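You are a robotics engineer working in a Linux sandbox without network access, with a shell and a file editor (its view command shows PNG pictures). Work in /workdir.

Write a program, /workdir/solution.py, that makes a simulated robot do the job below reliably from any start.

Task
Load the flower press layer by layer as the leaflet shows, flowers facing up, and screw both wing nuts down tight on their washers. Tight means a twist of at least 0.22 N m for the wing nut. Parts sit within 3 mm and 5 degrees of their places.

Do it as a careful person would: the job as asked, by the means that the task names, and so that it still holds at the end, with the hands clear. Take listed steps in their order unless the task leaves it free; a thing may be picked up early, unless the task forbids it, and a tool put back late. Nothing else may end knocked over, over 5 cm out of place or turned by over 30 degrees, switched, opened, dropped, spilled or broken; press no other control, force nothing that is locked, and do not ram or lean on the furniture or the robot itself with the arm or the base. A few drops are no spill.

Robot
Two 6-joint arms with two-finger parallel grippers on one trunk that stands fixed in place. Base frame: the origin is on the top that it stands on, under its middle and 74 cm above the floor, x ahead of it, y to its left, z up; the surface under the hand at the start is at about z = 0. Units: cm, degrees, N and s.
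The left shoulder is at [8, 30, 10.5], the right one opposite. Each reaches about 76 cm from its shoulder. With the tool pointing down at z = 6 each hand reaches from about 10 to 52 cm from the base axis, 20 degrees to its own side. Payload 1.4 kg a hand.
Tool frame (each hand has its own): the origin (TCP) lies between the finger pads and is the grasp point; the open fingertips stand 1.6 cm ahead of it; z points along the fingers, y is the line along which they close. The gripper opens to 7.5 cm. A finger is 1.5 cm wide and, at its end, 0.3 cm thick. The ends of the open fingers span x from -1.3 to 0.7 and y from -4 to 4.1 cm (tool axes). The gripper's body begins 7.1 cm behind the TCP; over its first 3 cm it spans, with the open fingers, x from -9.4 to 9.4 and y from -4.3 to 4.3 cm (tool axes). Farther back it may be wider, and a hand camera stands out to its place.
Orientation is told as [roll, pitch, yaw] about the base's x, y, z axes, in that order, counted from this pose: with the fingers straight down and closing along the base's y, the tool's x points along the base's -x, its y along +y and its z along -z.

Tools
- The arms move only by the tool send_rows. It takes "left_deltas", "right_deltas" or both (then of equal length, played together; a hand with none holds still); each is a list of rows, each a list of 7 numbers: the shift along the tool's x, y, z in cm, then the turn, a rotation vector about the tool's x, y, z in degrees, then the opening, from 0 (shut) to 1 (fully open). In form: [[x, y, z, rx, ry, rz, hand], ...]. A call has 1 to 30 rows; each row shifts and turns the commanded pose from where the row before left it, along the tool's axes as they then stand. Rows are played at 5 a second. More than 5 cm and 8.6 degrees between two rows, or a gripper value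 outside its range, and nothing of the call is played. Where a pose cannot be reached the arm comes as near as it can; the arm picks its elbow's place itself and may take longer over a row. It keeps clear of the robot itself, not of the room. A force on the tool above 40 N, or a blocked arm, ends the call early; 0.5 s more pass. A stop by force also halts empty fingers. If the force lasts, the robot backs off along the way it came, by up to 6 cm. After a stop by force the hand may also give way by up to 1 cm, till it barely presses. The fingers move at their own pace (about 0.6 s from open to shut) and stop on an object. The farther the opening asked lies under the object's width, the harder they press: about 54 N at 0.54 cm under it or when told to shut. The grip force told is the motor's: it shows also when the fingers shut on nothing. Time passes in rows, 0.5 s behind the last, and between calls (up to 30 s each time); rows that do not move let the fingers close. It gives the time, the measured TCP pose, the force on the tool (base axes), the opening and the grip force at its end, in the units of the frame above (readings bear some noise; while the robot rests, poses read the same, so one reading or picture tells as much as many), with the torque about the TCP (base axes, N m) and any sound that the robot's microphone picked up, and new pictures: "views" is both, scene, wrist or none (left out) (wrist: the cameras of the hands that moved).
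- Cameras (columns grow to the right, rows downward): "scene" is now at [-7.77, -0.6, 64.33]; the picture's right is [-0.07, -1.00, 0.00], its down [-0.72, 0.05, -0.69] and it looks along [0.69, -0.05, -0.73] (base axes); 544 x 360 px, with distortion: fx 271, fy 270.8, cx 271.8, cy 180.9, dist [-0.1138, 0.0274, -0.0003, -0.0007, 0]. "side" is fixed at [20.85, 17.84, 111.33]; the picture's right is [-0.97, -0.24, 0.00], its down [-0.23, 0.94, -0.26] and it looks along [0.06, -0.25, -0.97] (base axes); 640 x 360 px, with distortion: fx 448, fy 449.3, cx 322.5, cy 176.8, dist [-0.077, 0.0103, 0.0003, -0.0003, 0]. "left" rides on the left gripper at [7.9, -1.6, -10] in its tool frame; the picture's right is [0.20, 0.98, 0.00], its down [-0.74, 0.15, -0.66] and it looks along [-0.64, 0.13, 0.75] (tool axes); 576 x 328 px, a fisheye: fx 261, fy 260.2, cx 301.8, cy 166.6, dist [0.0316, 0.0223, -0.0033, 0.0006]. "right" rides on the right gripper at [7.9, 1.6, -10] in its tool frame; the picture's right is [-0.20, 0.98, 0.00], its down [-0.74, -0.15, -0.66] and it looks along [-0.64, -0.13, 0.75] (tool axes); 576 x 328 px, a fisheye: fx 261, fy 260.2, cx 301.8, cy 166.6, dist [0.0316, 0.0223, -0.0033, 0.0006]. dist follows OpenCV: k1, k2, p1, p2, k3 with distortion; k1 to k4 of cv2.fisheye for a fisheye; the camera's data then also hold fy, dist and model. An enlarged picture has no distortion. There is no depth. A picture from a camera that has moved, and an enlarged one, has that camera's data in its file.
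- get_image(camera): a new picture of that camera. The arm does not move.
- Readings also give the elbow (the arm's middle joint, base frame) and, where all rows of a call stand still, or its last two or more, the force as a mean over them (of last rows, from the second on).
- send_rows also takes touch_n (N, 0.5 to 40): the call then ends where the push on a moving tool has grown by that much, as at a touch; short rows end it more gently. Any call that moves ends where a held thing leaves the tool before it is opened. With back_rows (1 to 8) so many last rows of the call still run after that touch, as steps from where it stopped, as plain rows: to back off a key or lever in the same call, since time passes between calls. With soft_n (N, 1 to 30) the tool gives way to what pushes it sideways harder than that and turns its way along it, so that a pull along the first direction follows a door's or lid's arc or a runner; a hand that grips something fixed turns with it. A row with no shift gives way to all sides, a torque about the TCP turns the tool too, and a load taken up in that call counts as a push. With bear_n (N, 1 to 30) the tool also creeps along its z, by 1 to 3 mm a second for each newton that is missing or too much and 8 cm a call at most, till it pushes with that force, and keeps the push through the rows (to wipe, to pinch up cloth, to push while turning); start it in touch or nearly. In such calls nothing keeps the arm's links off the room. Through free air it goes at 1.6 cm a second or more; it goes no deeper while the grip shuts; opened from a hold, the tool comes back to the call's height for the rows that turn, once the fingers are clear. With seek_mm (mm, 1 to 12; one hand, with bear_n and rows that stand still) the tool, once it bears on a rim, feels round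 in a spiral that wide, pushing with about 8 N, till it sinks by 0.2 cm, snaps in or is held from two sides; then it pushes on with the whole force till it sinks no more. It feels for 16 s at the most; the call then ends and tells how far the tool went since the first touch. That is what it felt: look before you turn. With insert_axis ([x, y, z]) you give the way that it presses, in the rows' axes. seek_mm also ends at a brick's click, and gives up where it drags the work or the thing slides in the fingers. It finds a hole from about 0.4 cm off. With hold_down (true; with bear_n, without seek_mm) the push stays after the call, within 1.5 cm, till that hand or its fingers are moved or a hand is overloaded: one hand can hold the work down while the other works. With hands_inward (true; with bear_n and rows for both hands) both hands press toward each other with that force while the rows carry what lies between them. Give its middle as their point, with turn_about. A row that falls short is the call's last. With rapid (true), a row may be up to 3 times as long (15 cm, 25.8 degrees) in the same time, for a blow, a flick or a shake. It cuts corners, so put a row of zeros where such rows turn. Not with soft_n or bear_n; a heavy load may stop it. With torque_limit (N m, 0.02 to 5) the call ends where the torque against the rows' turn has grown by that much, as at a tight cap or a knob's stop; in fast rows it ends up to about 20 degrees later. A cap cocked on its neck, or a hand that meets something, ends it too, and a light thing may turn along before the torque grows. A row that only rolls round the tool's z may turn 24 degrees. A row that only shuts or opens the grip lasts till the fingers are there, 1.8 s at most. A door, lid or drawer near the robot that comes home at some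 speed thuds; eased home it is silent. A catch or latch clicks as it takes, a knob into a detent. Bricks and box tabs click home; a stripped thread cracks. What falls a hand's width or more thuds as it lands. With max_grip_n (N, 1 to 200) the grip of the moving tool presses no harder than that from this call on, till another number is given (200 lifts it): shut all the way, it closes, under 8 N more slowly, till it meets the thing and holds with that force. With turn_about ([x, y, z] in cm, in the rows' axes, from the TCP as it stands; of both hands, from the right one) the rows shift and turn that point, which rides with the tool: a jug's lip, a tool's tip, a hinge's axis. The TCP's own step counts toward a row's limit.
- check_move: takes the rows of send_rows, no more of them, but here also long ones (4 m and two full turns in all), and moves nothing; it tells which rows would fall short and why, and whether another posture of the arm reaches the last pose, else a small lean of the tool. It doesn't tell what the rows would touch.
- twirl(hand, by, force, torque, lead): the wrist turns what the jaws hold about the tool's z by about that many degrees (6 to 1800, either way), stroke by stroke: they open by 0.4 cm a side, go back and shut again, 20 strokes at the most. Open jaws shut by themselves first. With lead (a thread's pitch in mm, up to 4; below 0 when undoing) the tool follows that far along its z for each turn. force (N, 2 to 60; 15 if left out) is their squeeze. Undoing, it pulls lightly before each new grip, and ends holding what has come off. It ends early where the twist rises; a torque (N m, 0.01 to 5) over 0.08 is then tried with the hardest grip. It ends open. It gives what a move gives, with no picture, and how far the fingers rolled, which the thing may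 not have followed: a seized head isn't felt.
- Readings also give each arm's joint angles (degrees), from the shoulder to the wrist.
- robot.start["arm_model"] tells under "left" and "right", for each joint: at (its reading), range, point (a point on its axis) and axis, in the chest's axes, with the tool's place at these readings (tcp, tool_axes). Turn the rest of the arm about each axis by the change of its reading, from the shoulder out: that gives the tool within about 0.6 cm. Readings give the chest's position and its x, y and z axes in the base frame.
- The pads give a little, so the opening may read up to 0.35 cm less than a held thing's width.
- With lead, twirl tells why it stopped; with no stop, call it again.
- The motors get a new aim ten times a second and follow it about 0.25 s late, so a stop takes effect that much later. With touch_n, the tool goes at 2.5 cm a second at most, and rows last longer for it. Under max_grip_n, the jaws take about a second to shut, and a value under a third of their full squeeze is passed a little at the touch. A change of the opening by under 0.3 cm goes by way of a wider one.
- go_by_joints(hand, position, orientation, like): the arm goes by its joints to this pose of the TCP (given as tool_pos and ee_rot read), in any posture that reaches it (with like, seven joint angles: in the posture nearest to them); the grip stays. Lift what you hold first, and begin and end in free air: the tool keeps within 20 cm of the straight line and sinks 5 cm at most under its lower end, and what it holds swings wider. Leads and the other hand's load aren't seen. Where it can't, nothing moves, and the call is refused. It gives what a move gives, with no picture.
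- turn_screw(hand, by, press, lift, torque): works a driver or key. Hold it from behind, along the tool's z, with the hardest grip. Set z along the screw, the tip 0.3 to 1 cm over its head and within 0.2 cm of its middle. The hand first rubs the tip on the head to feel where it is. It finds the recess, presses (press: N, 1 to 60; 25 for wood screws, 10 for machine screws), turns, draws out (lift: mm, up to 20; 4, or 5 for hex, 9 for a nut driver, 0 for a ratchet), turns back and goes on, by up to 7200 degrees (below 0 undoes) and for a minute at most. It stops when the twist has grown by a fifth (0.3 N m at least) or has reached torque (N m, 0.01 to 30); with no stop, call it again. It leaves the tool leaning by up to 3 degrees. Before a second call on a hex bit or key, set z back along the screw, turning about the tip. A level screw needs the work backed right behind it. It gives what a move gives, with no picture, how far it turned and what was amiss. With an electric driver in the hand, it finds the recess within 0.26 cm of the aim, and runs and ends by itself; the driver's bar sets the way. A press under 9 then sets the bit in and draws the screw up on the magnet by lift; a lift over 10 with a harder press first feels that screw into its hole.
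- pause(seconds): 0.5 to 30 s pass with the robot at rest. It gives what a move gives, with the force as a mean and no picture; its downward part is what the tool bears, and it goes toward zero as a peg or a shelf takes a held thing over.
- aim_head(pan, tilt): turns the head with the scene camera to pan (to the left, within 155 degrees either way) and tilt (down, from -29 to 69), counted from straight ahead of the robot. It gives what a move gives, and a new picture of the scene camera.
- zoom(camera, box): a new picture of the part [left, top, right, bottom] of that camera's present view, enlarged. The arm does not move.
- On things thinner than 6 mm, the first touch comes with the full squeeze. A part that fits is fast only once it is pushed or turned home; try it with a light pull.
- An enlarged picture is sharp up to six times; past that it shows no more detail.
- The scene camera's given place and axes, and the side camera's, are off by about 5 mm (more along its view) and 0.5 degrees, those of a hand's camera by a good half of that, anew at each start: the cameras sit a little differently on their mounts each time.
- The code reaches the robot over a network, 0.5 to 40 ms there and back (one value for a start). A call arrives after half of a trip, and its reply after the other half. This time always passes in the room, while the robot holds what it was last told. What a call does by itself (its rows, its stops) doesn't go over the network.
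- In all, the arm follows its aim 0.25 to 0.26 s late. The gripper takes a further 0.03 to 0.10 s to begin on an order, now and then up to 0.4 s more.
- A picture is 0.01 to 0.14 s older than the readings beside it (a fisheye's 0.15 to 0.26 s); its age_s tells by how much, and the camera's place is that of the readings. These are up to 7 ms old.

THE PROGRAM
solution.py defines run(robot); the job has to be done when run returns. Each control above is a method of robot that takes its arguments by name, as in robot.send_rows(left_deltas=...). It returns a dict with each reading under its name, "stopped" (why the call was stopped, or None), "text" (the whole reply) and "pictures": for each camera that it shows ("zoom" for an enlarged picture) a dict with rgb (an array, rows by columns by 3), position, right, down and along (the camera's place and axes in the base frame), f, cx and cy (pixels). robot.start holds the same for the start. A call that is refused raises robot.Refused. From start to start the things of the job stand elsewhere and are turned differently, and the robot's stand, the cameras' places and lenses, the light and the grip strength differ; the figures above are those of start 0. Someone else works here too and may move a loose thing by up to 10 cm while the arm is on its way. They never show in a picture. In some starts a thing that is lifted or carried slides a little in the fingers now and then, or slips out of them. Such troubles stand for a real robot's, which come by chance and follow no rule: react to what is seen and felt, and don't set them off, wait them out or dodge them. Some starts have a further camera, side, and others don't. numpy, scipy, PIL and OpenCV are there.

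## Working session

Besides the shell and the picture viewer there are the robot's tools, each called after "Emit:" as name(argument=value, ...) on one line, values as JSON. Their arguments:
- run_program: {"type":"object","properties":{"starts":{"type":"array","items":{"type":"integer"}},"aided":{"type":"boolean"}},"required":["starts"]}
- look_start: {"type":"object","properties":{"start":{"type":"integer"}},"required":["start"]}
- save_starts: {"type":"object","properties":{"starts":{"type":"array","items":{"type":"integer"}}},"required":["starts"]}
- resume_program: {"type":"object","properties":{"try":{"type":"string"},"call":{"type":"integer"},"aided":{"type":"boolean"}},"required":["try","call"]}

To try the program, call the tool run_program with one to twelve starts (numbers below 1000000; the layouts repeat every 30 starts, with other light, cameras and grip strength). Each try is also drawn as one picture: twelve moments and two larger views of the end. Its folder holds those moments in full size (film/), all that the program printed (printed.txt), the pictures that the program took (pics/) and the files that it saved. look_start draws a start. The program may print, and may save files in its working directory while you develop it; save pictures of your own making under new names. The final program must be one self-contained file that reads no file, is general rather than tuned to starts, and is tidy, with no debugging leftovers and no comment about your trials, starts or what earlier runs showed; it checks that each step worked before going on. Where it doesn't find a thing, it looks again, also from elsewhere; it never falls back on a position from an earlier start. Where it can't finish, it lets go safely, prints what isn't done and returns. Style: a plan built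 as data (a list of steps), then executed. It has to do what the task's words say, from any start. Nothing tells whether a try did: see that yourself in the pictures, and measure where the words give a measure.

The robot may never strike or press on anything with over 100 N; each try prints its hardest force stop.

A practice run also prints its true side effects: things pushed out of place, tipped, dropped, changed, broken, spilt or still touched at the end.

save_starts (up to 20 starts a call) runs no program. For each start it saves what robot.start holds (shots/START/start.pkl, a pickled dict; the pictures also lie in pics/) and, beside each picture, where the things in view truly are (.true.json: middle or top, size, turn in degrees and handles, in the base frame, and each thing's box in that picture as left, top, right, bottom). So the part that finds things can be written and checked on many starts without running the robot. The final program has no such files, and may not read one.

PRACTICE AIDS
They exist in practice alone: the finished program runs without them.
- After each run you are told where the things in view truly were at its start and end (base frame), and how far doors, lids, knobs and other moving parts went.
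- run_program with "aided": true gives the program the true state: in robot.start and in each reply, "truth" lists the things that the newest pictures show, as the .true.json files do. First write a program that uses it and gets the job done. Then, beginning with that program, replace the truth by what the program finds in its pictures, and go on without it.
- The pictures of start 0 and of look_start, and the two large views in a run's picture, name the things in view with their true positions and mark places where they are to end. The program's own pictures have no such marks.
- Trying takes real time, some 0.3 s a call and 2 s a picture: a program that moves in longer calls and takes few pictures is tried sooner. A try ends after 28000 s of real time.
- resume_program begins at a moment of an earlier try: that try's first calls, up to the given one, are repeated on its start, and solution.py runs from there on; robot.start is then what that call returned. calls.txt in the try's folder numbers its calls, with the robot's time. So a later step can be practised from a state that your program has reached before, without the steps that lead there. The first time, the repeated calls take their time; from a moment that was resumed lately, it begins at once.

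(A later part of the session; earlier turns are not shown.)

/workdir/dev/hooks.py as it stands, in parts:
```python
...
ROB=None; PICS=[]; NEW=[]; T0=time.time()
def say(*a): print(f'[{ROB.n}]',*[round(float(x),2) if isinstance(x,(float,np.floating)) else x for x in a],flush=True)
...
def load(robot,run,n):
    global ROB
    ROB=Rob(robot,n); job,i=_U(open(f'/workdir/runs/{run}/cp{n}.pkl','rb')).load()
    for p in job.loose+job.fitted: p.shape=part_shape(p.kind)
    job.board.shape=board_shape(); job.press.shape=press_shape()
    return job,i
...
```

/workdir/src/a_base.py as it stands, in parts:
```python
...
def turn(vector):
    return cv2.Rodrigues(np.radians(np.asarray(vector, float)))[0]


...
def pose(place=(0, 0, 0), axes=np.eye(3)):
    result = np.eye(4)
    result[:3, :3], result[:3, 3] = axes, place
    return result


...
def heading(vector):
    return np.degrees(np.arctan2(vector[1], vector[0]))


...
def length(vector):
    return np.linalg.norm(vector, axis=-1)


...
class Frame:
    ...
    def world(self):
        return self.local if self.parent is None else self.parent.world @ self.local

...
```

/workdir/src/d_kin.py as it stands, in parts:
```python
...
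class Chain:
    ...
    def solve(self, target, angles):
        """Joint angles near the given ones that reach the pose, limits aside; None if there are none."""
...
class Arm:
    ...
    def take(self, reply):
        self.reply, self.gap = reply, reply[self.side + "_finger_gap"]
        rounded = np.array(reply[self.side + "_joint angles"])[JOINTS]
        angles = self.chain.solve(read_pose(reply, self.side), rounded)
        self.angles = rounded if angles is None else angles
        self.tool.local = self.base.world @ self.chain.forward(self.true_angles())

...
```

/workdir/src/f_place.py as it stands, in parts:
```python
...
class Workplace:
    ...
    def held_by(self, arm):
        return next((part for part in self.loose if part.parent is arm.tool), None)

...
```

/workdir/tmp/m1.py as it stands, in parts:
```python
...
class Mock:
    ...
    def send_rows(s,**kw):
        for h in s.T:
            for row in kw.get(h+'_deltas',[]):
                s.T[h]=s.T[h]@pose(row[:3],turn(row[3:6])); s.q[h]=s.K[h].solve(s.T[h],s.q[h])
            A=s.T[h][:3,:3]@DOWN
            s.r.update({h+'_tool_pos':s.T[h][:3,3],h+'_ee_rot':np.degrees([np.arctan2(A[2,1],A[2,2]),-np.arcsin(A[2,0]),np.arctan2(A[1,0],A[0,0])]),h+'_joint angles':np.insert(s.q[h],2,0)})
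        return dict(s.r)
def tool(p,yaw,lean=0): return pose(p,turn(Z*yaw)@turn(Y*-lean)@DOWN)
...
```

```bash
cd /workdir && cat src/c_vision.py src/e_find.py
```

```text
# ---------------------------------------------------------------- pictures and model fitting

def camera_pose(picture):
    axes = np.array([picture["right"], picture["down"], picture["along"]], float).T
    return pose(picture["position"], squared(axes))


class View:
    """A picture, the frame of its camera, and a mask of what the robot hides in it."""

    def __init__(self, picture, frame):
        self.frame = frame
        self.image = picture["rgb"].astype(np.float32)
        self.size = np.array(self.image.shape[1::-1])
        self.focal = np.array([picture["f"], picture.get("fy", picture["f"])])
        self.centre = np.array([picture["cx"], picture["cy"]])
        self.model, self.dist = picture.get("model"), picture.get("dist")
        self.mask = np.zeros(self.image.shape[:2], np.uint8)
        self.maps = {}
        self.board_colour = np.array([190.0, 168.0, 138.0])

    def project(self, points):
        """Pixels of points that are given in the camera's axes."""
        k, side = self.dist, points[..., :2]
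        if self.model == "fisheye":
            radius = length(side) + 1e-9
            angle = np.minimum(np.arctan2(radius, points[..., 2]), 1.7)
            a = angle * angle
            flat = side * (angle * (1 + a * (k[0] + a * (k[1] + a * (k[2] + a * k[3])))) / radius)[..., None]
        else:
            flat = side / np.maximum(points[..., 2:], 0.1)
            if k is not None:
                x, y = flat[..., 0], flat[..., 1]
                a = np.minimum(x * x + y * y, 4)
                gain = 1 + a * (k[0] + a * (k[1] + a * k[4]))
                flat = np.stack([x * gain + 2 * k[2] * x * y + k[3] * (a + 2 * x * x),
                                 y * gain + 2 * k[3] * x * y + k[2] * (a + 2 * y * y)], -1)
        return flat * self.focal + self.centre

    def pixels(self, points, frame=None):
        to_camera = inverse(self.frame.world)
        return self.project(carry(to_camera if frame is None else to_camera @ frame.world, points))

    def sample(self, pixels, image=None):
        image = self.image if image is None else image
        where = np.clip(pixels, -1, 4000).reshape(len(pixels), -1, 2).astype(np.float32)
        values = cv2.remap(image, where, None, cv2.INTER_LINEAR, borderMode=cv2.BORDER_REPLICATE)
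        return values.reshape(*pixels.shape[:-1], -1)

    def tones(self, colours):
        """Logarithms of green, of red over green and of blue over green, all against the board's."""
        red, green, blue = np.moveaxis(np.log((colours + 3) / (self.board_colour + 3)), -1, 0)
        return np.stack([green, red - green, blue - green], -1)

    def shows(self, pixels):
        inside = np.all((pixels > 3) & (pixels < self.size - 4), -1)
        at = np.clip(pixels, 0, self.size - 1).astype(int)
        return inside & (self.mask[at[..., 1], at[..., 0]] == 0)

    def hide(self, points, frame=None, margin=2):
        """Masks the convex hull of the points."""
        hull = cv2.convexHull(np.clip(self.pixels(points, frame), -9000, 9000).astype(np.int32))
        cv2.fillConvexPoly(self.mask, hull, 1)
        cv2.polylines(self.mask, [hull], True, 1, 2 * margin)

    def edge_maps(self, blur):
        """Capped edge strength across each of eight directions."""
        if blur not in self.maps:
            smooth = cv2.GaussianBlur(self.image, (0, 0), 1.0)
            gx, gy = cv2.Sobel(smooth, -1, 1, 0) / 8, cv2.Sobel(smooth, -1, 0, 1) / 8
            xx, xy, yy = (gx * gx).sum(2), (gx * gy).sum(2), (gy * gy).sum(2)
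            maps = []
            for a in np.arange(8) * np.pi / 8:
                c, s = np.float32(np.cos(a)), np.float32(np.sin(a))
                across = np.sqrt(np.abs(c * c * xx + 2 * c * s * xy + s * s * yy))
                along = np.sqrt(np.abs(s * s * xx - 2 * c * s * xy + c * c * yy))
                strength = np.clip((across - along) / 12, 0, 1)
                strength[self.mask > 0] = 0.1
                maps.append(cv2.GaussianBlur(strength, (0, 0), blur))
            self.maps[blur] = np.array(maps)
        return self.maps[blur]


class Trace:
    """The stretches of a thing's outline that a view should show."""

    def __init__(self, view, thing, others):
        self.view, self.thing = view, thing
        eye = view.frame.place
        points, steps = thing.shape.outline(carry(inverse(thing.world), eye))
        at = view.pixels(points, thing)
        seen = view.shows(at)
        for other in others:
            if seen.any():
                into = inverse(other.world)
                seen[seen] = ~other.shape.hides(carry(into @ thing.world, points[seen]), carry(into, eye))
        self.points, self.at = points[seen], at[seen]
        self.lengthwise = np.abs(unit(steps[seen])[:, 1]) > 0.9
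        along = (view.pixels(self.points + 0.05 * steps[seen], thing) - self.at) * 20
        self.weight = np.minimum(length(along) / 3, 1)
        self.along = unit(along)
        self.normal = self.along[:, ::-1] * [-1, 1]

    def snap(self, reach):
        """Finds, across the outline, the clearest edge within so many pixels."""
        offsets = np.arange(-reach - 3, reach + 3.01, 0.5)
        lines = (self.at[:, None, None] + offsets[:, None, None] * self.normal[:, None, None]
                 + np.array([-1.0, 0, 1.0])[:, None] * self.along[:, None, None])
        profile = self.view.sample(lines).mean(2)
        strength = length(ndimage.gaussian_filter1d(profile, 1.6, axis=1, order=1)) * 2
        peak = np.zeros(strength.shape, bool)
        peak[:, 1:-1] = (strength[:, 1:-1] >= strength[:, :-2]) & (strength[:, 1:-1] > strength[:, 2:])
        worth = peak * np.sqrt(strength) * np.exp(-0.5 * (offsets / reach) ** 2) * (np.abs(offsets) <= reach)
        best, row = np.clip(worth.argmax(1), 1, len(offsets) - 2), np.arange(len(self.at))
        before, top, after = (strength[row, best + i] for i in (-1, 0, 1))
        offset = offsets[best] + 0.5 * np.clip(0.5 * (before - after) / (before - 2 * top + after - 1e-9), -1, 1)
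        self.edge = self.at + offset[:, None] * self.normal
        self.trust = self.weight * np.clip(top / 3 - 1, 0, 1) * (np.abs(offset) <= reach) * self.view.shows(self.edge)

    def misses(self):
        return ((self.view.pixels(self.points, self.thing) - self.edge) * self.normal).sum(1)


def traces_of(views, things, others):
    traces = [Trace(view, thing, others) for view in views for thing in things]
    return [trace for trace in traces if len(trace.points) > 2]


def search(views, things, frame, steps, others=(), blur=1.5):
    """Moves the frame by that one of the steps which lays the outlines best on edges."""
    traces, start = traces_of(views, things, others), frame.local
    scores = np.zeros(len(steps))
    for trace in traces:
        stride = max(1, len(trace.points) * len(steps) // 400000, int(0.7 / trace.weight.mean()))
        trace.points, trace.weight = trace.points[::stride], trace.weight[::stride] * stride
        trace.bin = np.round(np.arctan2(*trace.normal[::stride].T[::-1]) / (np.pi / 8)).astype(int) % 8
    candidates = [nudged(start, step) for step in steps]
    placed = {}
    for used in {t.thing for t in traces} | {t.view.frame for t in traces}:
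        worlds = []
        for frame.local in candidates if depends(used, frame) else [start]:
            worlds.append(used.world)
        placed[used] = np.array(worlds)
    for trace in traces:
        into = np.linalg.inv(placed[trace.view.frame]) @ placed[trace.thing]
        at = trace.view.project(trace.points @ into[:, :3, :3].transpose(0, 2, 1) + into[:, None, :3, 3])
        at = np.clip(np.rint(at), 0, trace.view.size - 1).astype(int)
        scores += trace.view.edge_maps(blur)[trace.bin, at[..., 1], at[..., 0]] @ trace.weight
    frame.local = candidates[int(scores.argmax())] if traces else start
    return scores.max() / (sum(trace.weight.sum() for trace in traces) + 1e-9)


def depends(frame, ancestor):
    return frame is not None and (frame is ancestor or depends(frame.parent, ancestor))


def fit(views, things, free, others=(), reaches=(6, 4, 3, 2, 2), expected=None):
    """Adjusts the free frames, {frame: spreads}, until the outlines lie on edges.

    Returns each thing's agreement with the views.
    """
    expected = {frame: frame.local for frame in free} | (expected or {})
    spread = np.concatenate([np.asarray(s, float) for s in free.values()]) + 1e-4
    traces = []
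    for reach in reaches:
        traces = traces_of(views, things, others)
        if not traces:
            break
        for trace in traces:
            trace.snap(reach)
        misses = [trace.misses() for trace in traces]
        columns = []
        for frame in free:
            start = frame.local
            moved = [depends(t.thing, frame) != depends(t.view.frame, frame) for t in traces]
            for axis in np.eye(6):
                frame.local = nudged(start, 1e-3 * axis)
                columns.append(np.concatenate([(t.misses() - miss) * 1e3 if moves else 0 * miss
                                               for t, miss, moves in zip(traces, misses, moved)]))
            frame.local = start
        jacobian, miss = np.array(columns).T, np.concatenate(misses)
        trust = np.concatenate([trace.trust for trace in traces])
        off = np.concatenate([step_to(frame.local, expected[frame]) for frame in free])
        step = np.zeros(len(off))
        for scale in reach * np.array([0.6, 0.45, 0.3, 0.25, 0.25]):
            weight = trust / (1 + ((miss + jacobian @ step) / scale) ** 2) / (1 + scale ** 2)
            normal = jacobian.T @ (jacobian * weight[:, None]) + np.diag(spread ** -2)
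            step = -np.linalg.solve(normal, jacobian.T @ (weight * miss) + off / spread ** 2)
        for frame, part in zip(free, step.reshape(-1, 6)):
            frame.local = nudged(frame.local, part)
    return {thing: agreement([trace for trace in traces if trace.thing is thing]) for thing in things}


def agreement(traces):
    """The share of an outline that lies on edges, lengthwise or crosswise if that is less, and how much of it shows."""
    if not traces:
        return 0.0, 0.0
    met, shown, lengthwise = joined([(t.trust * (np.abs(t.misses()) < 1.2), t.weight, t.lengthwise) for t in traces])
    shares = [met[group].sum() / shown[group].sum() for group in (lengthwise, ~lengthwise) if shown[group].sum() > 12]
    return min(shares, default=0.0), shown.sum()

# ---------------------------------------------------------------- finding things by their colour

TONES = {"board": (0, 0, 0), "table": (-0.08, -0.09, 0.17), "press": (-0.01, 0.12, -0.16), "card": (-0.34, 0.17, -0.24),
         "yellow sheet": (0.26, -0.1, -0.16), "blue sheet": (0.08, -0.25, 0.31), "blotter": (0.25, -0.1, 0.17),
         "plate": (-0.61, 0.21, -0.06), "washer": (0.1, -0.08, 0.16)}


class TopView:
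    """The views' tones as seen from straight above, if everything lay at the height of `middle`."""

    def __init__(self, views, middle, half, scale):
        xs, ys = (np.arange(-h, h, 1 / scale) for h in half)
        self.points, self.scale = middle + np.stack(np.meshgrid(xs, ys, 0, indexing="ij"), -1)[:, :, 0], scale
        self.tones, self.seen_by = np.zeros(self.points.shape), np.full(self.points.shape[:2], -1)
        for index, view in enumerate(views):
            at = view.pixels(self.points)
            new = view.shows(at) & (self.seen_by < 0)
            self.tones[new], self.seen_by[new] = view.tones(view.sample(at))[new], index

    def likeness(self, kind, rivals):
        odds = {name: np.exp(-0.5 * length((self.tones - TONES[name]) / [0.15, 0.06, 0.07]) ** 2) for name in {kind, *rivals}}
        return np.where(self.seen_by < 0, 0.25, odds[kind] / (sum(odds.values()) + 0.002))

    def match(self, likeness, outside, reach, yaws):
        """The score and pose at which a figure best covers the likeness, with a rim that does not.

        outside(x, y) tells how far outside the figure a point lies.
        """
        steps = np.arange(-int(reach * self.scale), int(reach * self.scale) + 1) / self.scale
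        x, y = np.meshgrid(steps, steps, indexing="ij")
        best = (-1, None)
        for yaw in yaws:
            c, s = np.cos(np.radians(yaw)), np.sin(np.radians(yaw))
            distance = outside(c * x + s * y, c * y - s * x)
            inside, rim = distance < 0, (distance > 0) & (distance < 0.5 + 0.07 * reach)
            scores = cv2.filter2D(likeness.astype(np.float32), -1, inside / inside.sum() - 0.7 * rim / rim.sum(),
                                  borderType=cv2.BORDER_CONSTANT)
            at = np.unravel_index(scores.argmax(), scores.shape)
            if scores[at] > best[0]:
                best = (scores[at], pose(self.points[at], turn(Z * yaw)))
        return best

    def covered(self, where, outside):
        local = carry(inverse(where), self.points)
        return outside(local[..., 0], local[..., 1]) < 0.5


def outside_strip(x, y):
    return np.maximum(np.abs(x) - HALF_WIDTH, np.abs(y) - HALF_LENGTH)


def outside_washer(x, y):
    return np.hypot(x, y) - WASHER_RADIUS


def outside_board(x, y):
    low, high = BOARD_BOX
    return np.maximum.reduce([low[0] - x, x - high[0], low[1] - y, y - high[1]])


def come_to_rest(part, eye, supports):
    """Slides a level part along the line of sight until it lies on something."""
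    outside = outside_strip if part.shape.radius > 5 else outside_washer
    spots = grid((HALF_WIDTH, 0.25), (HALF_LENGTH, 0.25), 0)
    spots = spots[outside(spots[:, 0], spots[:, 1]) < 0] @ part.local[:3, :3].T
    above = Z * (1.0 if part.kind == "nut" else THICKNESS[part.kind])
    ray = (part.place - eye) / (part.place - eye)[2]
    for z in np.arange(min(9.0, eye[2] - 4), -0.6, -0.5):
        floor = np.sort(heights(eye + ray * (z + above[2] - eye[2]) + spots, supports))[-11]
        if floor >= z - 0.25:
            part.local = pose(eye + ray * (floor + above[2] - eye[2]) - above, part.local[:3, :3])
            return


def pin_down(views, part, others, spreads, enough=0.72):
    """Fits a part to the views, searching around its pose if need be. Returns the share of its outline on edges."""
    start, fine = part.local, (5, 4, 3, 2, 2)
    quality = fit(views, [part], {part: spreads}, others, fine)[part][0]
    if quality < enough:
        first, part.local = part.local, start
        blur = max(view.focal[0] / length(view.frame.place - part.place) for view in views) * 0.05 + 1
        strip = part.shape.radius > 5
        shifts = grid((0.6, 0.15), (1.8, 0.15), (0.9, 0.15), 0, 0, 0) if strip else grid(*[(0.8, 0.1)] * 3, 0, 0, 0)
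        turns = grid(0, 0, 0, (14, 1), (8, 2), (4, 1)) if strip else grid(0, 0, 0, (24, 4), (24, 4), 0)
        for size in (1, 0.5):
            for steps in (shifts, turns):
                search(views, [part], part, size * steps @ np.kron(np.eye(2), part.local[:3, :3].T), others, blur)
        second = fit(views, [part], {part: [0.4] * 3 + [5] * 3}, others, (8, 6) + fine)[part][0]
        if second > quality + 0.08:
            return second
        part.local = first
    return quality


def find_flat_parts(views, kind, count, supports, area):
    """Up to so many strips or washers."""
    washer = kind == "washer"
    top = TopView(views, *area, 7 if washer else 3)
    likeness = top.likeness(kind, [name for name in TONES if name != "washer"])
    outside, reach, yaws = (outside_washer, 2, [0]) if washer else (outside_strip, 10.5, np.arange(-90, 90, 5))
    found = []
    for _ in range(count + 3):
        score, where = top.match(likeness, outside, reach, yaws)
        if score < 0.2 or len(found) == count:
            break
        covered = top.covered(where, outside)
        likeness[covered] = 0
        part = Thing(kind, part_shape(kind), where)
        come_to_rest(part, views[top.seen_by[covered].max()].frame.place, supports)
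        search(views, [part], part, grid((0.5, 0.1), (0.5, 0.1), 0, 0, 0, 0 if washer else (3, 1)), supports + [part], 1)
        if pin_down(views, part, supports + [part], [0.3, 0.3, 0, 0, 0, 2]) > 0.5:
            found.append(part)
    return found


def is_brass(tones):
    green, red, blue = np.moveaxis(tones, -1, 0)
    return (blue < np.minimum(-0.45, -2.2 * red)) & (red > -0.15) & (green > -2)


def find_nuts(views, count, supports, area):
    """Rough places of up to so many nuts."""
    top = TopView(views, *area, 6)
    patches = is_brass(top.tones)
    labels, number = ndimage.label(ndimage.binary_dilation(patches, iterations=3))
    sizes = ndimage.sum(patches, labels, np.arange(1, number + 1)) / top.scale ** 2
    found = []
    for index in [i for i in np.argsort(-sizes) if 0.3 < sizes[i] < 16][:count]:
        patch = patches & (labels == index + 1)
        nut = Thing("nut", part_shape("nut"), pose(top.points[patch].mean(0)))
        come_to_rest(nut, views[top.seen_by[patch].max()].frame.place, supports)
        found.append(nut)
    return found


class Silhouette:
    """The brass in a view around a point, to compare poses of a nut with."""
    SIZE = 96

    def __init__(self, view, point):
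        self.view, self.into = view, inverse(view.frame.world)
        self.scale = self.SIZE / 8 * length(point - view.frame.place) / view.focal[0]
        self.corner = view.pixels(point) - self.SIZE / 2 / self.scale
        at = self.corner + np.stack(np.meshgrid(*[np.arange(self.SIZE)] * 2), -1) / self.scale
        self.shown = view.shows(at)
        self.brass = is_brass(view.tones(view.sample(at, cv2.GaussianBlur(view.image, (0, 0), 0.8)))) & self.shown
        labels, number = ndimage.label(ndimage.binary_dilation(self.brass, iterations=4))
        self.brass &= labels == np.bincount(labels[self.brass], minlength=1).argmax()

    def drawn(self, where):
        image = np.zeros((self.SIZE, self.SIZE), np.uint8)
        for solid in part_shape("nut").solids:
            at = (self.view.project(carry(self.into @ where, solid)) - self.corner) * self.scale
            cv2.fillConvexPoly(image, cv2.convexHull((at * 8).astype(np.int32)), 1, shift=3)
        return (image > 0) & self.shown

    def centred(self, where):
        """The pose, shifted across the line of sight so that its picture is centred on the brass."""
        drawn = self.drawn(where)
        if not drawn.any() or not self.brass.any():
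            return where
        down, right = (np.argwhere(self.brass).mean(0) - np.argwhere(drawn).mean(0)) * 8 / self.SIZE
        return shifted(where, self.into[:3, :3].T @ [right, down, 0])


def match_nut(views, nut, others, any_way):
    """Finds a nut's pose from its silhouettes and then its edges. Returns the overlap and the share on edges."""
    shapes = [Silhouette(view, nut.middle) for view in views]

    def overlap(where):
        pairs = [(shape.drawn(where), shape.brass) for shape in shapes]
        return sum((a & b).sum() for a, b in pairs) / (sum((a | b).sum() for a, b in pairs) + 1)

    def about_middle(axes):
        return pose(nut.middle - axes @ nut.shape.middle, axes)

    def climbed(where):
        score = overlap(where)
        for size in (1, 1, 1, 0.5, 0.5, 0.25):
            for step in np.vstack([np.eye(6), -np.eye(6)]) * ([0.2] * 3 + [7] * 3) * size:
                trial = nudged(where @ pose(nut.shape.middle), step) @ pose(-nut.shape.middle)
                if (better := overlap(trial)) > score:
                    score, where = better, trial
        return where

    guesses = [nut.world]
    if any_way:
        turns = [turn(Z * yaw) for yaw in range(0, 180, 15)]
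        turns += [turn(Z * yaw) @ turn(Y * tilt) @ turn(Z * spin) for tilt in (35, 65, 90, 116, 150, 180)
                  for yaw in range(0, 360, 20) for spin in (0, -35, 35, 90)]
        guesses += [shapes[0].centred(about_middle(axes)) for axes in turns]
    results, parent = [], nut.parent
    for where in sorted(guesses, key=overlap, reverse=True)[:6]:
        nut.local, nut.parent = climbed(where), None
        quality = fit(views, [nut], {nut: [0.3] * 3 + [6] * 3}, others, (10, 8, 6, 4, 3, 2))[nut][0]
        results.append((overlap(nut.local), quality, nut.local))
    score, quality, nut.local = max(results, key=lambda result: result[0] + result[1])
    nut.attach(parent)
    return score, quality
```

```bash
cd /workdir && cat src/f_place.py dev/hooks.py dev/e10.py dev/e11.py build.sh show.sh tmp/ed.py
```

```text
# ---------------------------------------------------------------- the workplace as it is seen

TRAVEL_Z = 13.0
SEARCH_AREA = (np.array([-8, 0, 3.0]), (24, 48))


def hand_pose(place, yaw, lean=0.0):
    """Fingers down; a lean above zero tips the hand toward its camera's side."""
    return pose(place, turn(Z * yaw) @ turn(Y * -lean) @ DOWN)


def at_height(p, z):
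    return shifted(p, Z * (z - p[2, 3]))


def overall(agreements):
    shares, amounts = np.array(list(agreements.values())).T
    return shares @ amounts / (amounts.sum() + 1e-9), amounts.sum()


class Workplace:
    """Keeps track of the board, the press, the parts and the hands."""

    def __init__(self, robot):
        self.robot = robot
        self.base = Frame(pose([-35, 0, 0]))
        self.head = Frame(pose(), self.base)
        self.board, self.press = Thing("board", board_shape(), pose()), Thing("press", press_shape(), pose())
        self.backdrop = Thing("backdrop", Shape([np.vstack([box((15, -60, 0), (40, 60, 6.5)), box((30, -60, 0), (40, 60, 28))])], (), 2), pose())
        self.arms = [Arm(robot, side, self.base) for side in ("left", "right")]
        self.loose, self.fitted, self.board_colours = [], [], {}
        self.take_head_picture(robot.start["pictures"]["scene"])

    @property
    def things(self):
        return [self.board, self.press] + self.loose + self.fitted

    def held_by(self, arm):
        return next((part for part in self.loose if part.parent is arm.tool), None)

    def clearance(self, thing, ignored=()):
        """How far a thing keeps from the table and from all other things."""
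        gaps = [gap_between(thing, other) for other in self.things + [self.backdrop] if other not in ignored]
        return min(gaps + [carry(thing.world, thing.shape.corners)[:, 2].min()])

    def hand_clearance(self, tool, gap, part=None):
        return self.clearance(Thing("hand", hand_shape(round(gap, 1)), tool), [part])

    # ---- pictures

    def balanced(self, view):
        """Gives the view the colour that the bare board has in its camera."""
        points = grid((16, 1), (37, 1), 0) + [-3, 0, BOARD_TOP + 0.05]
        points = points[view.shows(view.pixels(points))]
        for thing in self.things:
            into = inverse(thing.world)
            points = points[~thing.shape.hides(carry(into, points), carry(into, view.frame.place))]
        if len(points) > 100:
            self.board_colours[view.frame] = np.median(view.sample(view.pixels(points)), 0)
        view.board_colour = self.board_colours.get(view.frame, view.board_colour)
        return view

    def take_head_picture(self, picture):
        self.head.local = camera_pose(picture)
        self.head_whole = self.masked(picture)

    def masked(self, picture):
        view = View(picture, self.head)
        for arm in self.arms:
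            for hull in arm.hulls():
                view.hide(hull, margin=max(1, int(view.focal[0] / 400)))
        return view

    def head_view(self, points):
        """An enlarged picture of the head's camera that holds the points."""
        size, at = self.head_whole.size, self.head_whole.pixels(points)
        half = size / 2 * np.clip((np.ptp(at, axis=0) / size).max() * 1.08, 1 / 6, 1)
        edges = np.clip((at.min(0) + at.max(0)) / 2, half, size - half) + [-half, half]
        picture = self.robot.zoom(camera="scene", box=edges.round().astype(int).ravel().tolist())["pictures"]["zoom"]
        return self.balanced(self.masked(picture))

    # ---- the board and the cameras

    def spot_board(self):
        """Finds the board in the head's whole picture. Returns how well it and the press show there."""
        view, trial = self.head_whole, Frame(pose())
        view.frame = Frame(self.head.local)
        top = TopView([view], [35, 0, BOARD_TOP], (35, 70), 1.5)
        warmth = top.tones[..., 1] - top.tones[..., 2]
        wood = np.clip((warmth - np.percentile(warmth[top.seen_by == 0], 20)) / 0.1 - 1, -1, 1) * (top.seen_by == 0)
        trial.local = at_height(top.match(wood, outside_board, 48, np.arange(-20, 21, 2))[1], 0)
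        things = [Thing(t.kind, t.shape, pose(), trial) for t in (self.board, self.press)]
        search([view], things, trial, grid((3, 0.5), (4, 1), 0, 0, 0, (3, 1)), things, 1.2)
        search([view], things[1:], trial, grid((0.9, 0.3), (7, 0.3), 0, 0, 0, 0), things, 1.0)
        search([view], things, trial, grid((0.9, 0.3), (0.6, 0.3), 0, 0, 0, (4, 0.5)), things, 1.0)
        quality = fit([view], things, {trial: [2, 2, 0, 0, 0, 2]}, things, (3, 2, 2))[things[1]][0]
        view.frame, self.base.local = self.head, inverse(trial.local)
        for arm in self.arms:
            arm.take(arm.reply)
        return quality

    def aim_head(self, point):
        ray = carry(inverse(self.base.local), point) - self.head.local[:3, 3]
        tilt = np.degrees(np.arctan2(-ray[2], length(ray[:2])))
        self.take_head_picture(self.robot.aim_head(pan=float(heading(ray)), tilt=float(min(tilt, 68)))["pictures"]["scene"])

    def overview(self):
        """Two enlarged pictures of the board and the table in front of it."""
        return [self.head_view(box((-29, -3 * s, 0), (14, 43 * s, 3))) for s in (1, -1)]

    def locate_head(self, views):
        """Measures the head's place from the board. Returns how well the press shows."""
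        things = [self.board, self.press]
        search(views, things, self.head, grid((1, 0.25), (1, 0.25), (1.5, 0.5), 0, 0, 0), things, 2)
        return fit(views, things, {self.head: [1, 1, 1, 0.7, 0.7, 0.7], self.press: [0.05, 0.05, 0, 0, 0, 0.3]}, things,
                   (5, 4, 3, 2, 2, 2), {self.press: pose()})[self.press][0]

    def landmarks(self, arm):
        """The board, the press, the top of its stack, and the strips that lie about."""
        strips = [part for part in self.loose if part.shape.radius > 5 and part.parent is not arm.tool]
        return [self.board, self.press] + [part for part in self.fitted if part.shape.radius > 5][-1:] + strips

    def locate_hand(self, arm):
        """Measures where the hand is from a picture of its camera, which it returns."""
        view, marks, others, expected = arm.view(), self.landmarks(arm), self.things, arm.tool.local
        practised = len(arm.calibration.angles) > 0
        quality, amount = 0, 0
        if practised:
            quality, amount = overall(fit([view], marks, {arm.tool: [0.4] * 3 + [1] * 3}, others, (10, 7, 5, 3, 2, 2)))
        if quality < 0.75:
            first, arm.tool.local = arm.tool.local, expected
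            view.frame = Frame(arm.camera.world)
            for size in (0.5, 0.3) if practised else (1, 1, 0.5):
                search([view], marks, view.frame, size * grid(0, 0, 0, (7.2, 1.2), (7.2, 1.2), (8.4, 1.2)), others, 3)
                search([view], marks, view.frame, size * grid((2, 0.5), (2, 0.5), (1.5, 0.5), 0, 0, 0), others, 2.5)
            arm.tool.local, view.frame = view.frame.local @ inverse(arm.camera.local), arm.camera
            second = overall(fit([view], marks, {arm.tool: [1] * 3 + [2] * 3}, others, (12, 9, 7, 5, 3, 2, 2)))
            if second[0] > quality + 0.05:
                quality, amount = second
            else:
                arm.tool.local = first
        if quality > (0.45 if practised else 0.55):
            arm.fix(arm.tool.local, amount > 300 and quality > 0.55)
        else:
            arm.tool.local = expected
        return self.balanced(view)

    # ---- the parts

    def find_parts(self, views, wanted):
        """Adds the parts that the views show, until there are so many of each kind."""
        for kind in sorted(set(wanted), key=lambda name: (name == "nut", name == "washer", name)):
            count = wanted.count(kind) - sum(part.kind == kind for part in self.loose)
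            if count <= 0:
                continue
            masks = [view.mask.copy() for view in views]
            covered = [t for t in self.things if t.kind == kind or (t.kind == "yellow sheet" and kind == "nut" and t in self.loose)]
            for view, thing in itertools.product(views, covered):
                view.hide(thing.shape.corners, thing)
            if kind != "nut":
                self.loose += find_flat_parts(views, kind, count, self.things, SEARCH_AREA)
            for nut in find_nuts(views, count + 3, self.things, SEARCH_AREA) if kind == "nut" else []:
                if count > 0 and self.confirm_nut(nut, views):
                    self.loose.append(nut)
                    count -= 1
            for view, mask in zip(views, masks):
                view.mask, view.maps = mask, {}

    def confirm_nut(self, nut, views):
        arm = next((arm for arm in self.arms if arm.camera is views[0].frame), None)
        view = arm.close_view(nut.middle, 60) if arm else self.head_view(nut.middle + box([-3] * 3, [3] * 3))
        overlap, quality = match_nut([self.balanced(view)], nut, self.things + [nut], True)
        ray = nut.middle - view.frame.place
        points = carry(nut.world, nut.shape.points)
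        drops = np.arange(-4, 4, 0.05)
        afloat = [(points[:, 2] - drop - heights(points + ray * drop / -ray[2], self.things)).min() > 0 for drop in drops]
        nut.local = shifted(nut.local, ray * drops[np.argmin(afloat)] / -ray[2])
        return overlap > 0.45 and quality > 0.5

    def follow_part(self, views, part):
        """Fits a part that should be near its known pose. Returns whether it is there."""
        if part.kind == "nut":
            close = [view for view in views if view.model is None]
            overlap, quality = match_nut(close, part, self.things, False)
            if quality < 0.65 or overlap < 0.6:
                overlap, quality = match_nut(close, part, self.things, True)
            return overlap > 0.45 and quality > 0.5
        spreads = [0.3, 0.3, 0.1, 0.5, 0.5, 2] if part.parent is None else [0.2] * 3 + [2] * 3
        return pin_down(views, part, self.things, spreads) > 0.45

    def look_at(self, arm, part, with_head=False):
        """Measures the hand and a part, and with the head also the press. Returns whether the part is where it was."""
        views = [self.locate_hand(arm)]
        small = part.shape.radius < 5
        if small:
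            views.append(self.balanced(arm.close_view(part.middle, 60)))
        if with_head:
            views.append(self.head_view(part.middle + box(*np.outer([-1, 1], [3, 3, 3] if small else [4, 10, 3]))))
        before = part.local
        if not self.follow_part(views, part):
            part.local = before
            return False
        if with_head:
            marks = self.landmarks(arm)
            free = {mark: [0.05, 0.05, 0, 0, 0, 0.3] for mark in marks if depends(mark, self.press)}
            free |= {arm.tool: [0.1] * 3 + [0.3] * 3, part: [0.2] * 3 + [2] * 3}
            fit(views, list(dict.fromkeys(marks + [part])), free, self.things, (5, 4, 3, 2, 2), {self.press: pose()})
            arm.fix(arm.tool.local, False)
        return True

# ======== development only
import pickle,time,os,sys,traceback
np.set_printoptions(precision=2,suppress=True,linewidth=220)
class Rob:
    def __init__(s,r,n=0): s.r,s.n,s.start,s.Refused,s.truth=r,n,r.start,r.Refused,None
    def __getattr__(s,name):
        f=getattr(s.r,name)
        def call(**k):
            s.n+=1; o=f(**k)
            if o.get('truth'): s.truth=o['truth']
            if name in('get_image','zoom'): PICS.append(o['pictures'])
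            if o.get('stopped'): say('STOPPED',name,o['stopped'])
            for l in o['text'].split('\n'):
                if name!='check_move' and ('out of reach' in l or 'sound' in l or 'heard' in l): say('TEXT',l[:200])
            return o
        return call
ROB=None; PICS=[]; NEW=[]; T0=time.time()
def say(*a): print(f'[{ROB.n}]',*[round(float(x),2) if isinstance(x,(float,np.floating)) else x for x in a],flush=True)
_vi=View.__init__
def _init(s,*a): _vi(s,*a); NEW.append(s)
View.__init__=_init
def _overlay(v,things):
    im=v.image.astype(np.uint8).copy(); cs,_=cv2.findContours(v.mask,cv2.RETR_LIST,cv2.CHAIN_APPROX_SIMPLE); cv2.drawContours(im,cs,-1,(0,255,255),1)
    for t in traces_of([v],things,things):
        t.snap(2); good=(np.abs(t.misses())<1.2)&(t.trust>0)
        for u,g in zip(t.at,good): cv2.circle(im,(int(u[0]*16),int(u[1]*16)),9,(0,200,0) if g else (255,0,0),-1,cv2.LINE_AA,4)
    return im
def dump(w,tag):
    ims=[_overlay(v,w.things) for v in NEW[-4:]]; NEW.clear()
    if ims:
        h=max(i.shape[0] for i in ims); cv2.imwrite(f'o{ROB.n:04d}_{tag}.jpg',np.hstack([np.pad(i,((0,h-i.shape[0]),(0,0),(0,0))) for i in ims])[...,::-1])
NM={'press card':'card','yellow flower sheet':'yellow sheet','blue flower sheet':'blue sheet','white blotter':'blotter','press plate':'plate','press washer':'washer','wing nut':'nut'}
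def terr(w,p):
    if not ROB.truth or getattr(w,'c',None) is None: return ''
    e=[p.middle+w.c-t['centre'] for t in ROB.truth if NM.get(t['name'])==p.kind]
    return min(e,key=length) if e else ''
def wrap(cls,name,after):
    f=getattr(cls,name)
    def g(s,*a,**k):
        pre=a[0].tool.local if a and isinstance(a[0],Arm) else None
        r=f(s,*a,**k); after(s,r,pre,*a); return r
    setattr(cls,name,g)
Q=[]
for _n in ('overall','pin_down','match_nut'):
    def _mk(f,n):
        def g(*a,**k): r=f(*a,**k); Q.append(n[0]+str(np.round(r,2))); return r
        return g
    globals()[_n]=_mk(globals()[_n],_n)
def qs(): s=' '.join(Q); Q.clear(); return s
def _look(s,r,pre,arm,part,*a):
    say('look',arm.side[0],part.kind,r,qs(),'tool',step_to(arm.tool.local,pre),'part',part.place,'tilt',slope(part.world),'bolt',np.array(s.off_bolts(part)) if a else '','err',terr(s,part),'press',step_to(s.press.local,pose())[[0,1,5]] if a else ''); dump(s,part.kind[:4])
wrap(Workplace,'look_at',_look)
wrap(Workplace,'find_parts',lambda s,r,pre,*a:(say('found',qs(),*[f'{p.kind[:4]}{p.place}{slope(p.world):.0f}' for p in s.loose]),dump(s,'find')))
wrap(Job,'calibrate',lambda s,r,pre,arm:Q and (say('calib',qs(),arm.calibration.errors[-1]),dump(s,'cal')))
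wrap(Arm,'grip',lambda s,r,pre,*a:say('grip',a,s.gap,s.reply[s.side+'_gripper_force']))
class _P(pickle.Pickler):
    def persistent_id(s,o):
        if isinstance(o,Rob): return 'rob'
        if isinstance(o,type) and globals().get(o.__name__) is o and o.__module__==Frame.__module__: return o.__name__
class _U(pickle.Unpickler):
    def persistent_load(s,i): return ROB if i=='rob' else globals()[i]
def save(job,i):
    for a in job.arms: a.first_view.maps={}; a.reply={k:v for k,v in a.reply.items() if k!='pictures'}
    job.head_whole.maps={}
    _P(open(f'cp{ROB.n}.pkl','wb')).dump((job,i)); say('CHECKPOINT',i,'t',time.time()-T0)
def load(robot,run,n):
    global ROB
    ROB=Rob(robot,n); job,i=_U(open(f'/workdir/runs/{run}/cp{n}.pkl','rb')).load()
    for p in job.loose+job.fitted: p.shape=part_shape(p.kind)
    job.board.shape=board_shape(); job.press.shape=press_shape()
    return job,i
def begin(robot):
    global ROB
    ROB=Rob(robot); job=Job(ROB,make_plan()); T=robot.start.get('truth')
    job.c=np.array([t for t in T if t['name']=='press base'][0]['centre'])*[1,1,0] if T else None
    return job
import io
class _L(_P):
    def persistent_id(s,o):
        if isinstance(o,np.ndarray) and o.size>100000: return 'big'
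        return _P.persistent_id(s,o)
_la=Workplace.look_at
def _rec(s,arm,part,*a):
    f=io.BytesIO(); _L(f).dump((s,arm,part,a)); PICS.clear(); r=_la(s,arm,part,*a)
    if ROB.truth and getattr(s,'c',None) is not None:
        pics=[{k:{**v,'rgb':cv2.imencode('.jpg',v['rgb'],[cv2.IMWRITE_JPEG_QUALITY,97])[1]} for k,v in p.items()} for p in PICS]
        pickle.dump((f.getvalue(),pics,ROB.truth),open(f'look{ROB.n:04d}.pkl','wb'))
    return r
Workplace.look_at=_rec
def nut_truth(job,y):
    return min([t for t in ROB.truth if t['name']=='wing nut'],key=lambda t:length(np.array(t['centre'])-job.c-[0,y,9]))
def rd(arm): 
    r=arm.reply; s=arm.side; return 'F',np.array(r[s+'_ft_force']),'T',np.array(r[s+'_torque']),'lag',arm.aim-arm.angles,'gap',arm.gap,'tool',arm.tool.place,round(heading(arm.tool.world[:3,1])-90,1)
def run(robot):
    job,i=load(robot,'016_start5',368); step=make_plan()[9]
    part=job.choose(step); arm=job.arms[0]
    def plan(arms):
        tools=[part.world@hand_pose([0,0,0.7+Fingers.TIP],f) for f in (0,180)]
        return Grasp(arm,max(tools,key=arm.room_at),5.8)
    job.pick(part,plan)
    job.line_up(arm,part,step,(1.5,0.45,0.45,0.45)); say(*rd(arm)); save(job,9)
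    arm.move(job.placing(arm,step,part.local,BOLT_TOP-0.6),pace=0.3,free=False); say(*rd(arm))
    job.look_in_hand(arm,part); say(nut_truth(job,7.3)); save(job,9)
    for yaw in range(15,-146,-30):
        arm.move(job.placing(arm,step,part.local,BOLT_TOP-0.7,yaw),pace=1.4,free=False); say(*rd(arm))
        job.look_in_hand(arm,part); t=nut_truth(job,7.3); say(t['centre'],t['yaw'],t['tilt'],t['foot_top_z'])
    save(job,9)
def nut_truth(job,y):
    return min([t for t in ROB.truth if t['name']=='wing nut'],key=lambda t:length(np.array(t['centre'])-job.c-[0,y,9]))
def rd(arm): 
    r=arm.reply; s=arm.side; return 'F',np.array(r[s+'_ft_force']),'T',np.array(r[s+'_torque']),'lag',arm.aim-arm.angles,'gap',arm.gap,'tool',arm.tool.place,round(heading(arm.tool.world[:3,1])-90,1)
def run(robot):
    job,i=load(robot,'017_start5',417); step=make_plan()[9]; arm=job.arms[0]; part=job.held_by(arm)
    job.press.local=pose([-0.05,0,0]); job.fitted[6].local=pose([0,0,6.14])
    for k in range(22):
        part.attach(None); arm.grip(5.6)
        z=part.place[2]; yaw=wrapped(heading(part.world[:3,0])-50,180)+50
        at=lambda yaw,z: job.press.world@hand_pose([0,7.3,z+0.7+Fingers.TIP],yaw)
        arm.move(at(yaw,z),pace=1.5)
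        job.look_at(arm,part,True); t=nut_truth(job,7.3); say('truth',t['centre'],t['yaw'],t['tilt'],t['foot_top_z'],step_to(arm.tool.local,at(yaw,z)))
        z=part.place[2]; yaw=wrapped(heading(part.world[:3,0])-50,180)+50; save(job,9)
        arm.grip(0,20); part.attach(arm.tool)
        r=arm.move(at(-130,z-0.2),pace=1.5,free=False,torque_limit=0.15); say(*rd(arm))
        if r['stopped']: print(r['text']); break
    save(job,9)
#!/bin/bash
cd /workdir && cat src/*.py dev/hooks.py dev/$1.py > solution.py && python3 -c "import ast;ast.parse(open('solution.py').read())"
#!/bin/bash
d=$(ls -d /workdir/runs/$1* | head -1); sed -E 's/ +/ /g; s/look //; s/True //; s/\[ /[/g' $d/printed.txt | cut -c1-${2:-190}
def sub(f,a,b,n=1):
    f='/workdir/'+f; s=open(f).read(); assert s.count(a)>=1,(f,a); open(f,'w').write(s.replace(a,b) if n==0 else s.replace(a,b,n))
def cut(f,start,end,new):
    f='/workdir/'+f; s=open(f).read(); a=s.index(start); b=s.index(end,a) if end else len(s); open(f,'w').write(s[:a]+new+s[b:])
```

```bash
cd /workdir && cat > dev/e12.py <<'EOF'
def nut_truth(job,y):
    return min([t for t in ROB.truth if t['name']=='wing nut'],key=lambda t:length(np.array(t['centre'])-job.c-[0,y,9]))
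def rd(arm): 
    r=arm.reply; s=arm.side; return 'F',np.array(r[s+'_ft_force']),'T',np.array(r[s+'_torque']),'lag',(arm.aim-arm.angles)[[0,5]],'gap',arm.gap,'yaw',round(heading(arm.tool.world[:3,1])-90,1)
def run(robot):
    job,i=load(robot,'018_start5',524); arm=job.arms[0]; part=job.held_by(arm)
    say(*rd(arm), arm.angles)
    for k in range(30):
        aim=arm.aim+[0,0,0,0,0,0]
        r=ROB.send_rows(left_deltas=[[0,0,0,0,0,2.0,0]]+[[0,0,0,0,0,0,0]]*3,views='wrist'); arm.commanded=arm.commanded@pose([0,0,0],turn(Z*2.0)); arm.take(r)
        arm.aim=arm.chain.solve(arm.commanded,arm.aim)
        t=nut_truth(job,7.3); say(*rd(arm),'|',t['yaw'],t['foot_top_z'])
        if abs(r['left_torque'][2])>0.7 or 'crack' in r['text']: break
    print(r['text'])
EOF
./build.sh e12; ls runs; tail -5 runs/018_start5/calls.txt | cut -c1-200; ./show.sh 018 | tail -12
```

```text
003_start0
004_start0
005_start1
005_start5
005_start6
006_start1
006_start5
007_start1
007_start5
007_start6
008_start1
008_start19
008_start7
009_start1
009_start19
009_start7
010_start0
010_start10
010_start12
010_start15
010_start22
010_start25
010_start28
010_start3
011_start5
012_start5
013_start5
014_start5
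015_start5
016_start5
017_start5
018_start5
520 776.4 s get_image
521 776.6 s zoom
522 776.7 s zoom
523 780.4 s send_rows
524 782.1 s send_rows
right_ft_force: [-0.1, 0.4, 0.5]
right_torque: [-0.03, 0.01, -0.02]
right_finger_gap: 3.59
right_gripper_force: 0.0
right_joint angles: [-16.3, 15.0, 0.0, 86.2, 77.1, 90.1, -11.1]
right_elbow: [14.49, -32.51, 36.01]
left joints allow a turn about the tool's z of: [200.0, -40.0]
chest position: [0.01, 0.01, 10.51]
chest axes: [[1.0, 0.0, 0.0], [0.0, 1.0, 0.0], [0.0, 0.0, 1.0]]
head pan, tilt: [-3.5, 56.0]
stopped in row 4 (left hand): the torque grew by the amount asked; the commanded pose is now the measured one
[524] CHECKPOINT 9 t 416.17
```

Emit:
resume_program(try="018_start5", call=524, aided=true)

```text
start 5: the program ran to its end; ended at 825 s after 30 calls; force stops 0; side effects: press nut0 is still touched; picture: runs/019_start5/film.png
truly, at the start (base frame, cm): press card middle [30.7, 22.5, 2.8], turned -90.0 degrees; yellow flower sheet middle [38.9, -28.5, 2.8], turned -90.0 degrees; white blotter middle [38.9, 22.5, 2.8], turned -90.0 degrees; press card middle [22.5, -28.5, 2.8], turned -90.0 degrees; blue flower sheet middle [22.5, 22.5, 2.8], turned -90.0 degrees; white blotter middle [47.1, 22.5, 2.8], turned -90.0 degrees; press plate middle [30.7, -28.5, 3.2], turned -90.0 degrees; press washer middle [26.5, 0.0, 2.9], turned -90.0 degrees; press washer middle [26.5, -6.0, 2.9], turned -90.0 degrees; wing nut middle [22.9, 6.4, 2.9], turned 24.0 degrees; wing nut middle [21.0, -8.1, 2.9], turned -61.0 degrees; flower press leaflet middle [63.0, 27.0, 13.3], turned -90.0 degrees; yellow painting shirt middle [62.1, -18.9, 3.8], its own corners (two of the hem, then the upper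 outer ends) [[64.4, -15.9, 0.5], [63.4, -21.7, 0.5], [65.3, -28.4, 0.5], [57.8, -13.9, 0.5]], the middle of its top edge [61.7, -22.4, 6.4], 18% lying open; washing basket middle [62.7, -20.0, 3.0], turned -90.0 degrees; press base middle [37.5, -3.0, 5.1], turned -90.0 degrees; drawing board middle [34.5, -3.0, 1.5], turned -90.0 degrees
truly, at the end (base frame, cm): press card middle [37.4, -3.0, 4.0], turned -90.0 degrees; yellow flower sheet middle [37.4, -3.0, 4.4], turned -90.0 degrees; white blotter middle [37.6, -2.9, 4.8], turned -90.0 degrees; press card middle [37.6, -3.1, 5.2], turned -90.0 degrees; blue flower sheet middle [37.4, -2.8, 5.6], turned -90.0 degrees; white blotter middle [37.6, -2.9, 6.0], turned -90.0 degrees; press plate middle [37.4, -3.0, 6.8], turned -90.0 degrees; press washer middle [37.5, 4.3, 7.5], turned -90.0 degrees; press washer middle [37.4, -10.2, 7.5], turned -86.0 degrees; wing nut middle [37.4, 4.4, 8.8], turned 125.0 degrees; wing nut middle [21.0, -8.1, 2.9], turned -61.0 degrees; press base middle [37.5, -2.9, 5.1], turned -90.0 degrees; drawing board middle [34.5, -3.0, 1.5], turned -90.0 degrees; washing basket middle [62.7, -49.0, 3.0], turned -90.0 degrees; blue painting shirt middle [63.3, -50.1, 3.8], its own corners (two of the hem, then the upper outer ends) [[61.0, -53.1, 0.5], [62.0, -47.3, 0.5], [60.1, -40.6, 0.5], [67.6, -55.1, 0.5]], the middle of its top edge [63.7, -46.6, 6.4], 17% lying open; flower press leaflet middle [63.0, 27.0, 13.3], turned -90.0 degrees
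18.0 [7.7, 9.8]
[540] F [-1.5  0.1 -0.8] T [0.06 0.05 0.05] lag [ 0.52 -4.73] gap 2.55 yaw 8.7 | 118.0 [7.7, 9.8]
[541] F [-4.2  2.  -0.3] T [ 0.08 -0.02  0.07] lag [ 0.56 -4.49] gap 2.52 yaw 6.5 | 118.0 [7.7, 9.9]
[542] F [-3.2  1.5 -0.1] T [0.12 0.02 0.08] lag [ 0.59 -4.75] gap 2.52 yaw 4.8 | 118.0 [7.7, 9.9]
[543] F [-3.3  1.8  0.4] T [ 0.05 -0.04 -0.17] lag [ 0.56 -3.16] gap 2.29 yaw 1.1 | 120.0 [7.7, 9.9]
[544] F [-1.2  0.9  0.5] T [ 0.1  -0.05 -0.14] lag [ 0.52 -3.3 ] gap 2.15 yaw -0.8 | 123.0 [7.7, 9.9]
[545] F [-1.1  1.1 -0.8] T [ 0.06  0.04 -0.01] lag [ 0.49 -3.5 ] gap 1.55 yaw -2.6 | 125.0 [7.7, 9.9]
[546] STOPPED send_rows stopped in row 1 (left hand): the held thing left the tool; the commanded pose is now the measured one
[546] F [ 1.3 -0.1  0.4] T [-0.02  0.02 -0.02] lag [ 0.7  -5.43] gap 0.41 yaw -2.6 | 125.0 [7.7, 9.9]
[547] F [-3.   1.5 -2. ] T [ 0.02 -0.06  0.04] lag [ 0.74 -6.67] gap 0.0 yaw -3.3 | 125.0 [7.7, 9.9]
[548] F [-2.6  1.1 -2. ] T [-0.05 -0.02  0.05] lag [ 0.82 -6.49] gap 0.0 yaw -5.4 | 125.0 [7.7, 9.9]
[549] F [-2.8  2.1 -2. ] T [-0.06 -0.04  0.05] lag [ 0.94 -6.16] gap 0.0 yaw -7.6 | 125.0 [7.7, 9.9]
[550] F [-1.6  2.4 -1.2] T [-0.02 -0.02  0.07] lag [ 1.12 -6.19] gap 0.0 yaw -9.4 | 125.0 [7.7, 9.8]
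[551] F [-3.3  2.8 -1.6] T [-0.05 -0.05  0.03] lag [ 1.28 -6.17] gap 0.0 yaw -11.2 | 125.0 [7.7, 9.8]
[552] F [-1.3  1.1 -0.1] T [-0.02  0.06 -0.01] lag [ 1.21 -6.05] gap 0.0 yaw -13.4 | 125.0 [7.7, 9.8]
[553] F [-3.   2.5 -1.7] T [-0.05  0.    0.02] lag [ 1.21 -6.36] gap 0.0 yaw -15.1 | 125.0 [7.7, 9.8]
[554] F [-4.9  3.4 -0.5] T [ 0.   -0.01  0.03] lag [ 1.21 -5.99] gap 0.0 yaw -17.5 | 125.0 [7.7, 9.8]
clock: 825.0
left_tool_pos: [38.45, 2.96, 10.8]
left_ee_rot: [-3.1, -6.3, -17.3]
left_ft_force: [-4.9, 3.4, -0.5]
left_mean force: [-3.6, 3.32, -2.04]
left_torque: [0.0, -0.01, 0.03]
left_finger_gap: 0.0
left_gripper_force: 27.9
left_joint angles: [37.5, 38.7, 0.0, 55.9, 78.5, 89.3, 20.1]
left_elbow: [20.69, 18.71, 31.1]
right_tool_pos: [34.98, -39.34, 12.95]
right_ee_rot: [-0.4, -1.6, -5.1]
right_ft_force: [-0.1, -0.7, 0.1]
right_mean force: [0.12, -0.42, 0.02]
right_torque: [-0.02, -0.01, 0.02]
right_finger_gap: 3.59
right_gripper_force: 0.1
right_joint angles: [-16.2, 15.0, 0.0, 86.3, 77.1, 90.1, -11.1]
right_elbow: [14.5, -32.52, 36.0]
left joints allow a turn about the tool's z of: [140.0, -100.0]
chest position: [0.01, 0.01, 10.51]
chest axes: [[1.0, 0.0, 0.0], [0.0, 1.0, 0.0], [0.0, 0.0, 1.0]]
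head pan, tilt: [-3.5, 56.0]
```

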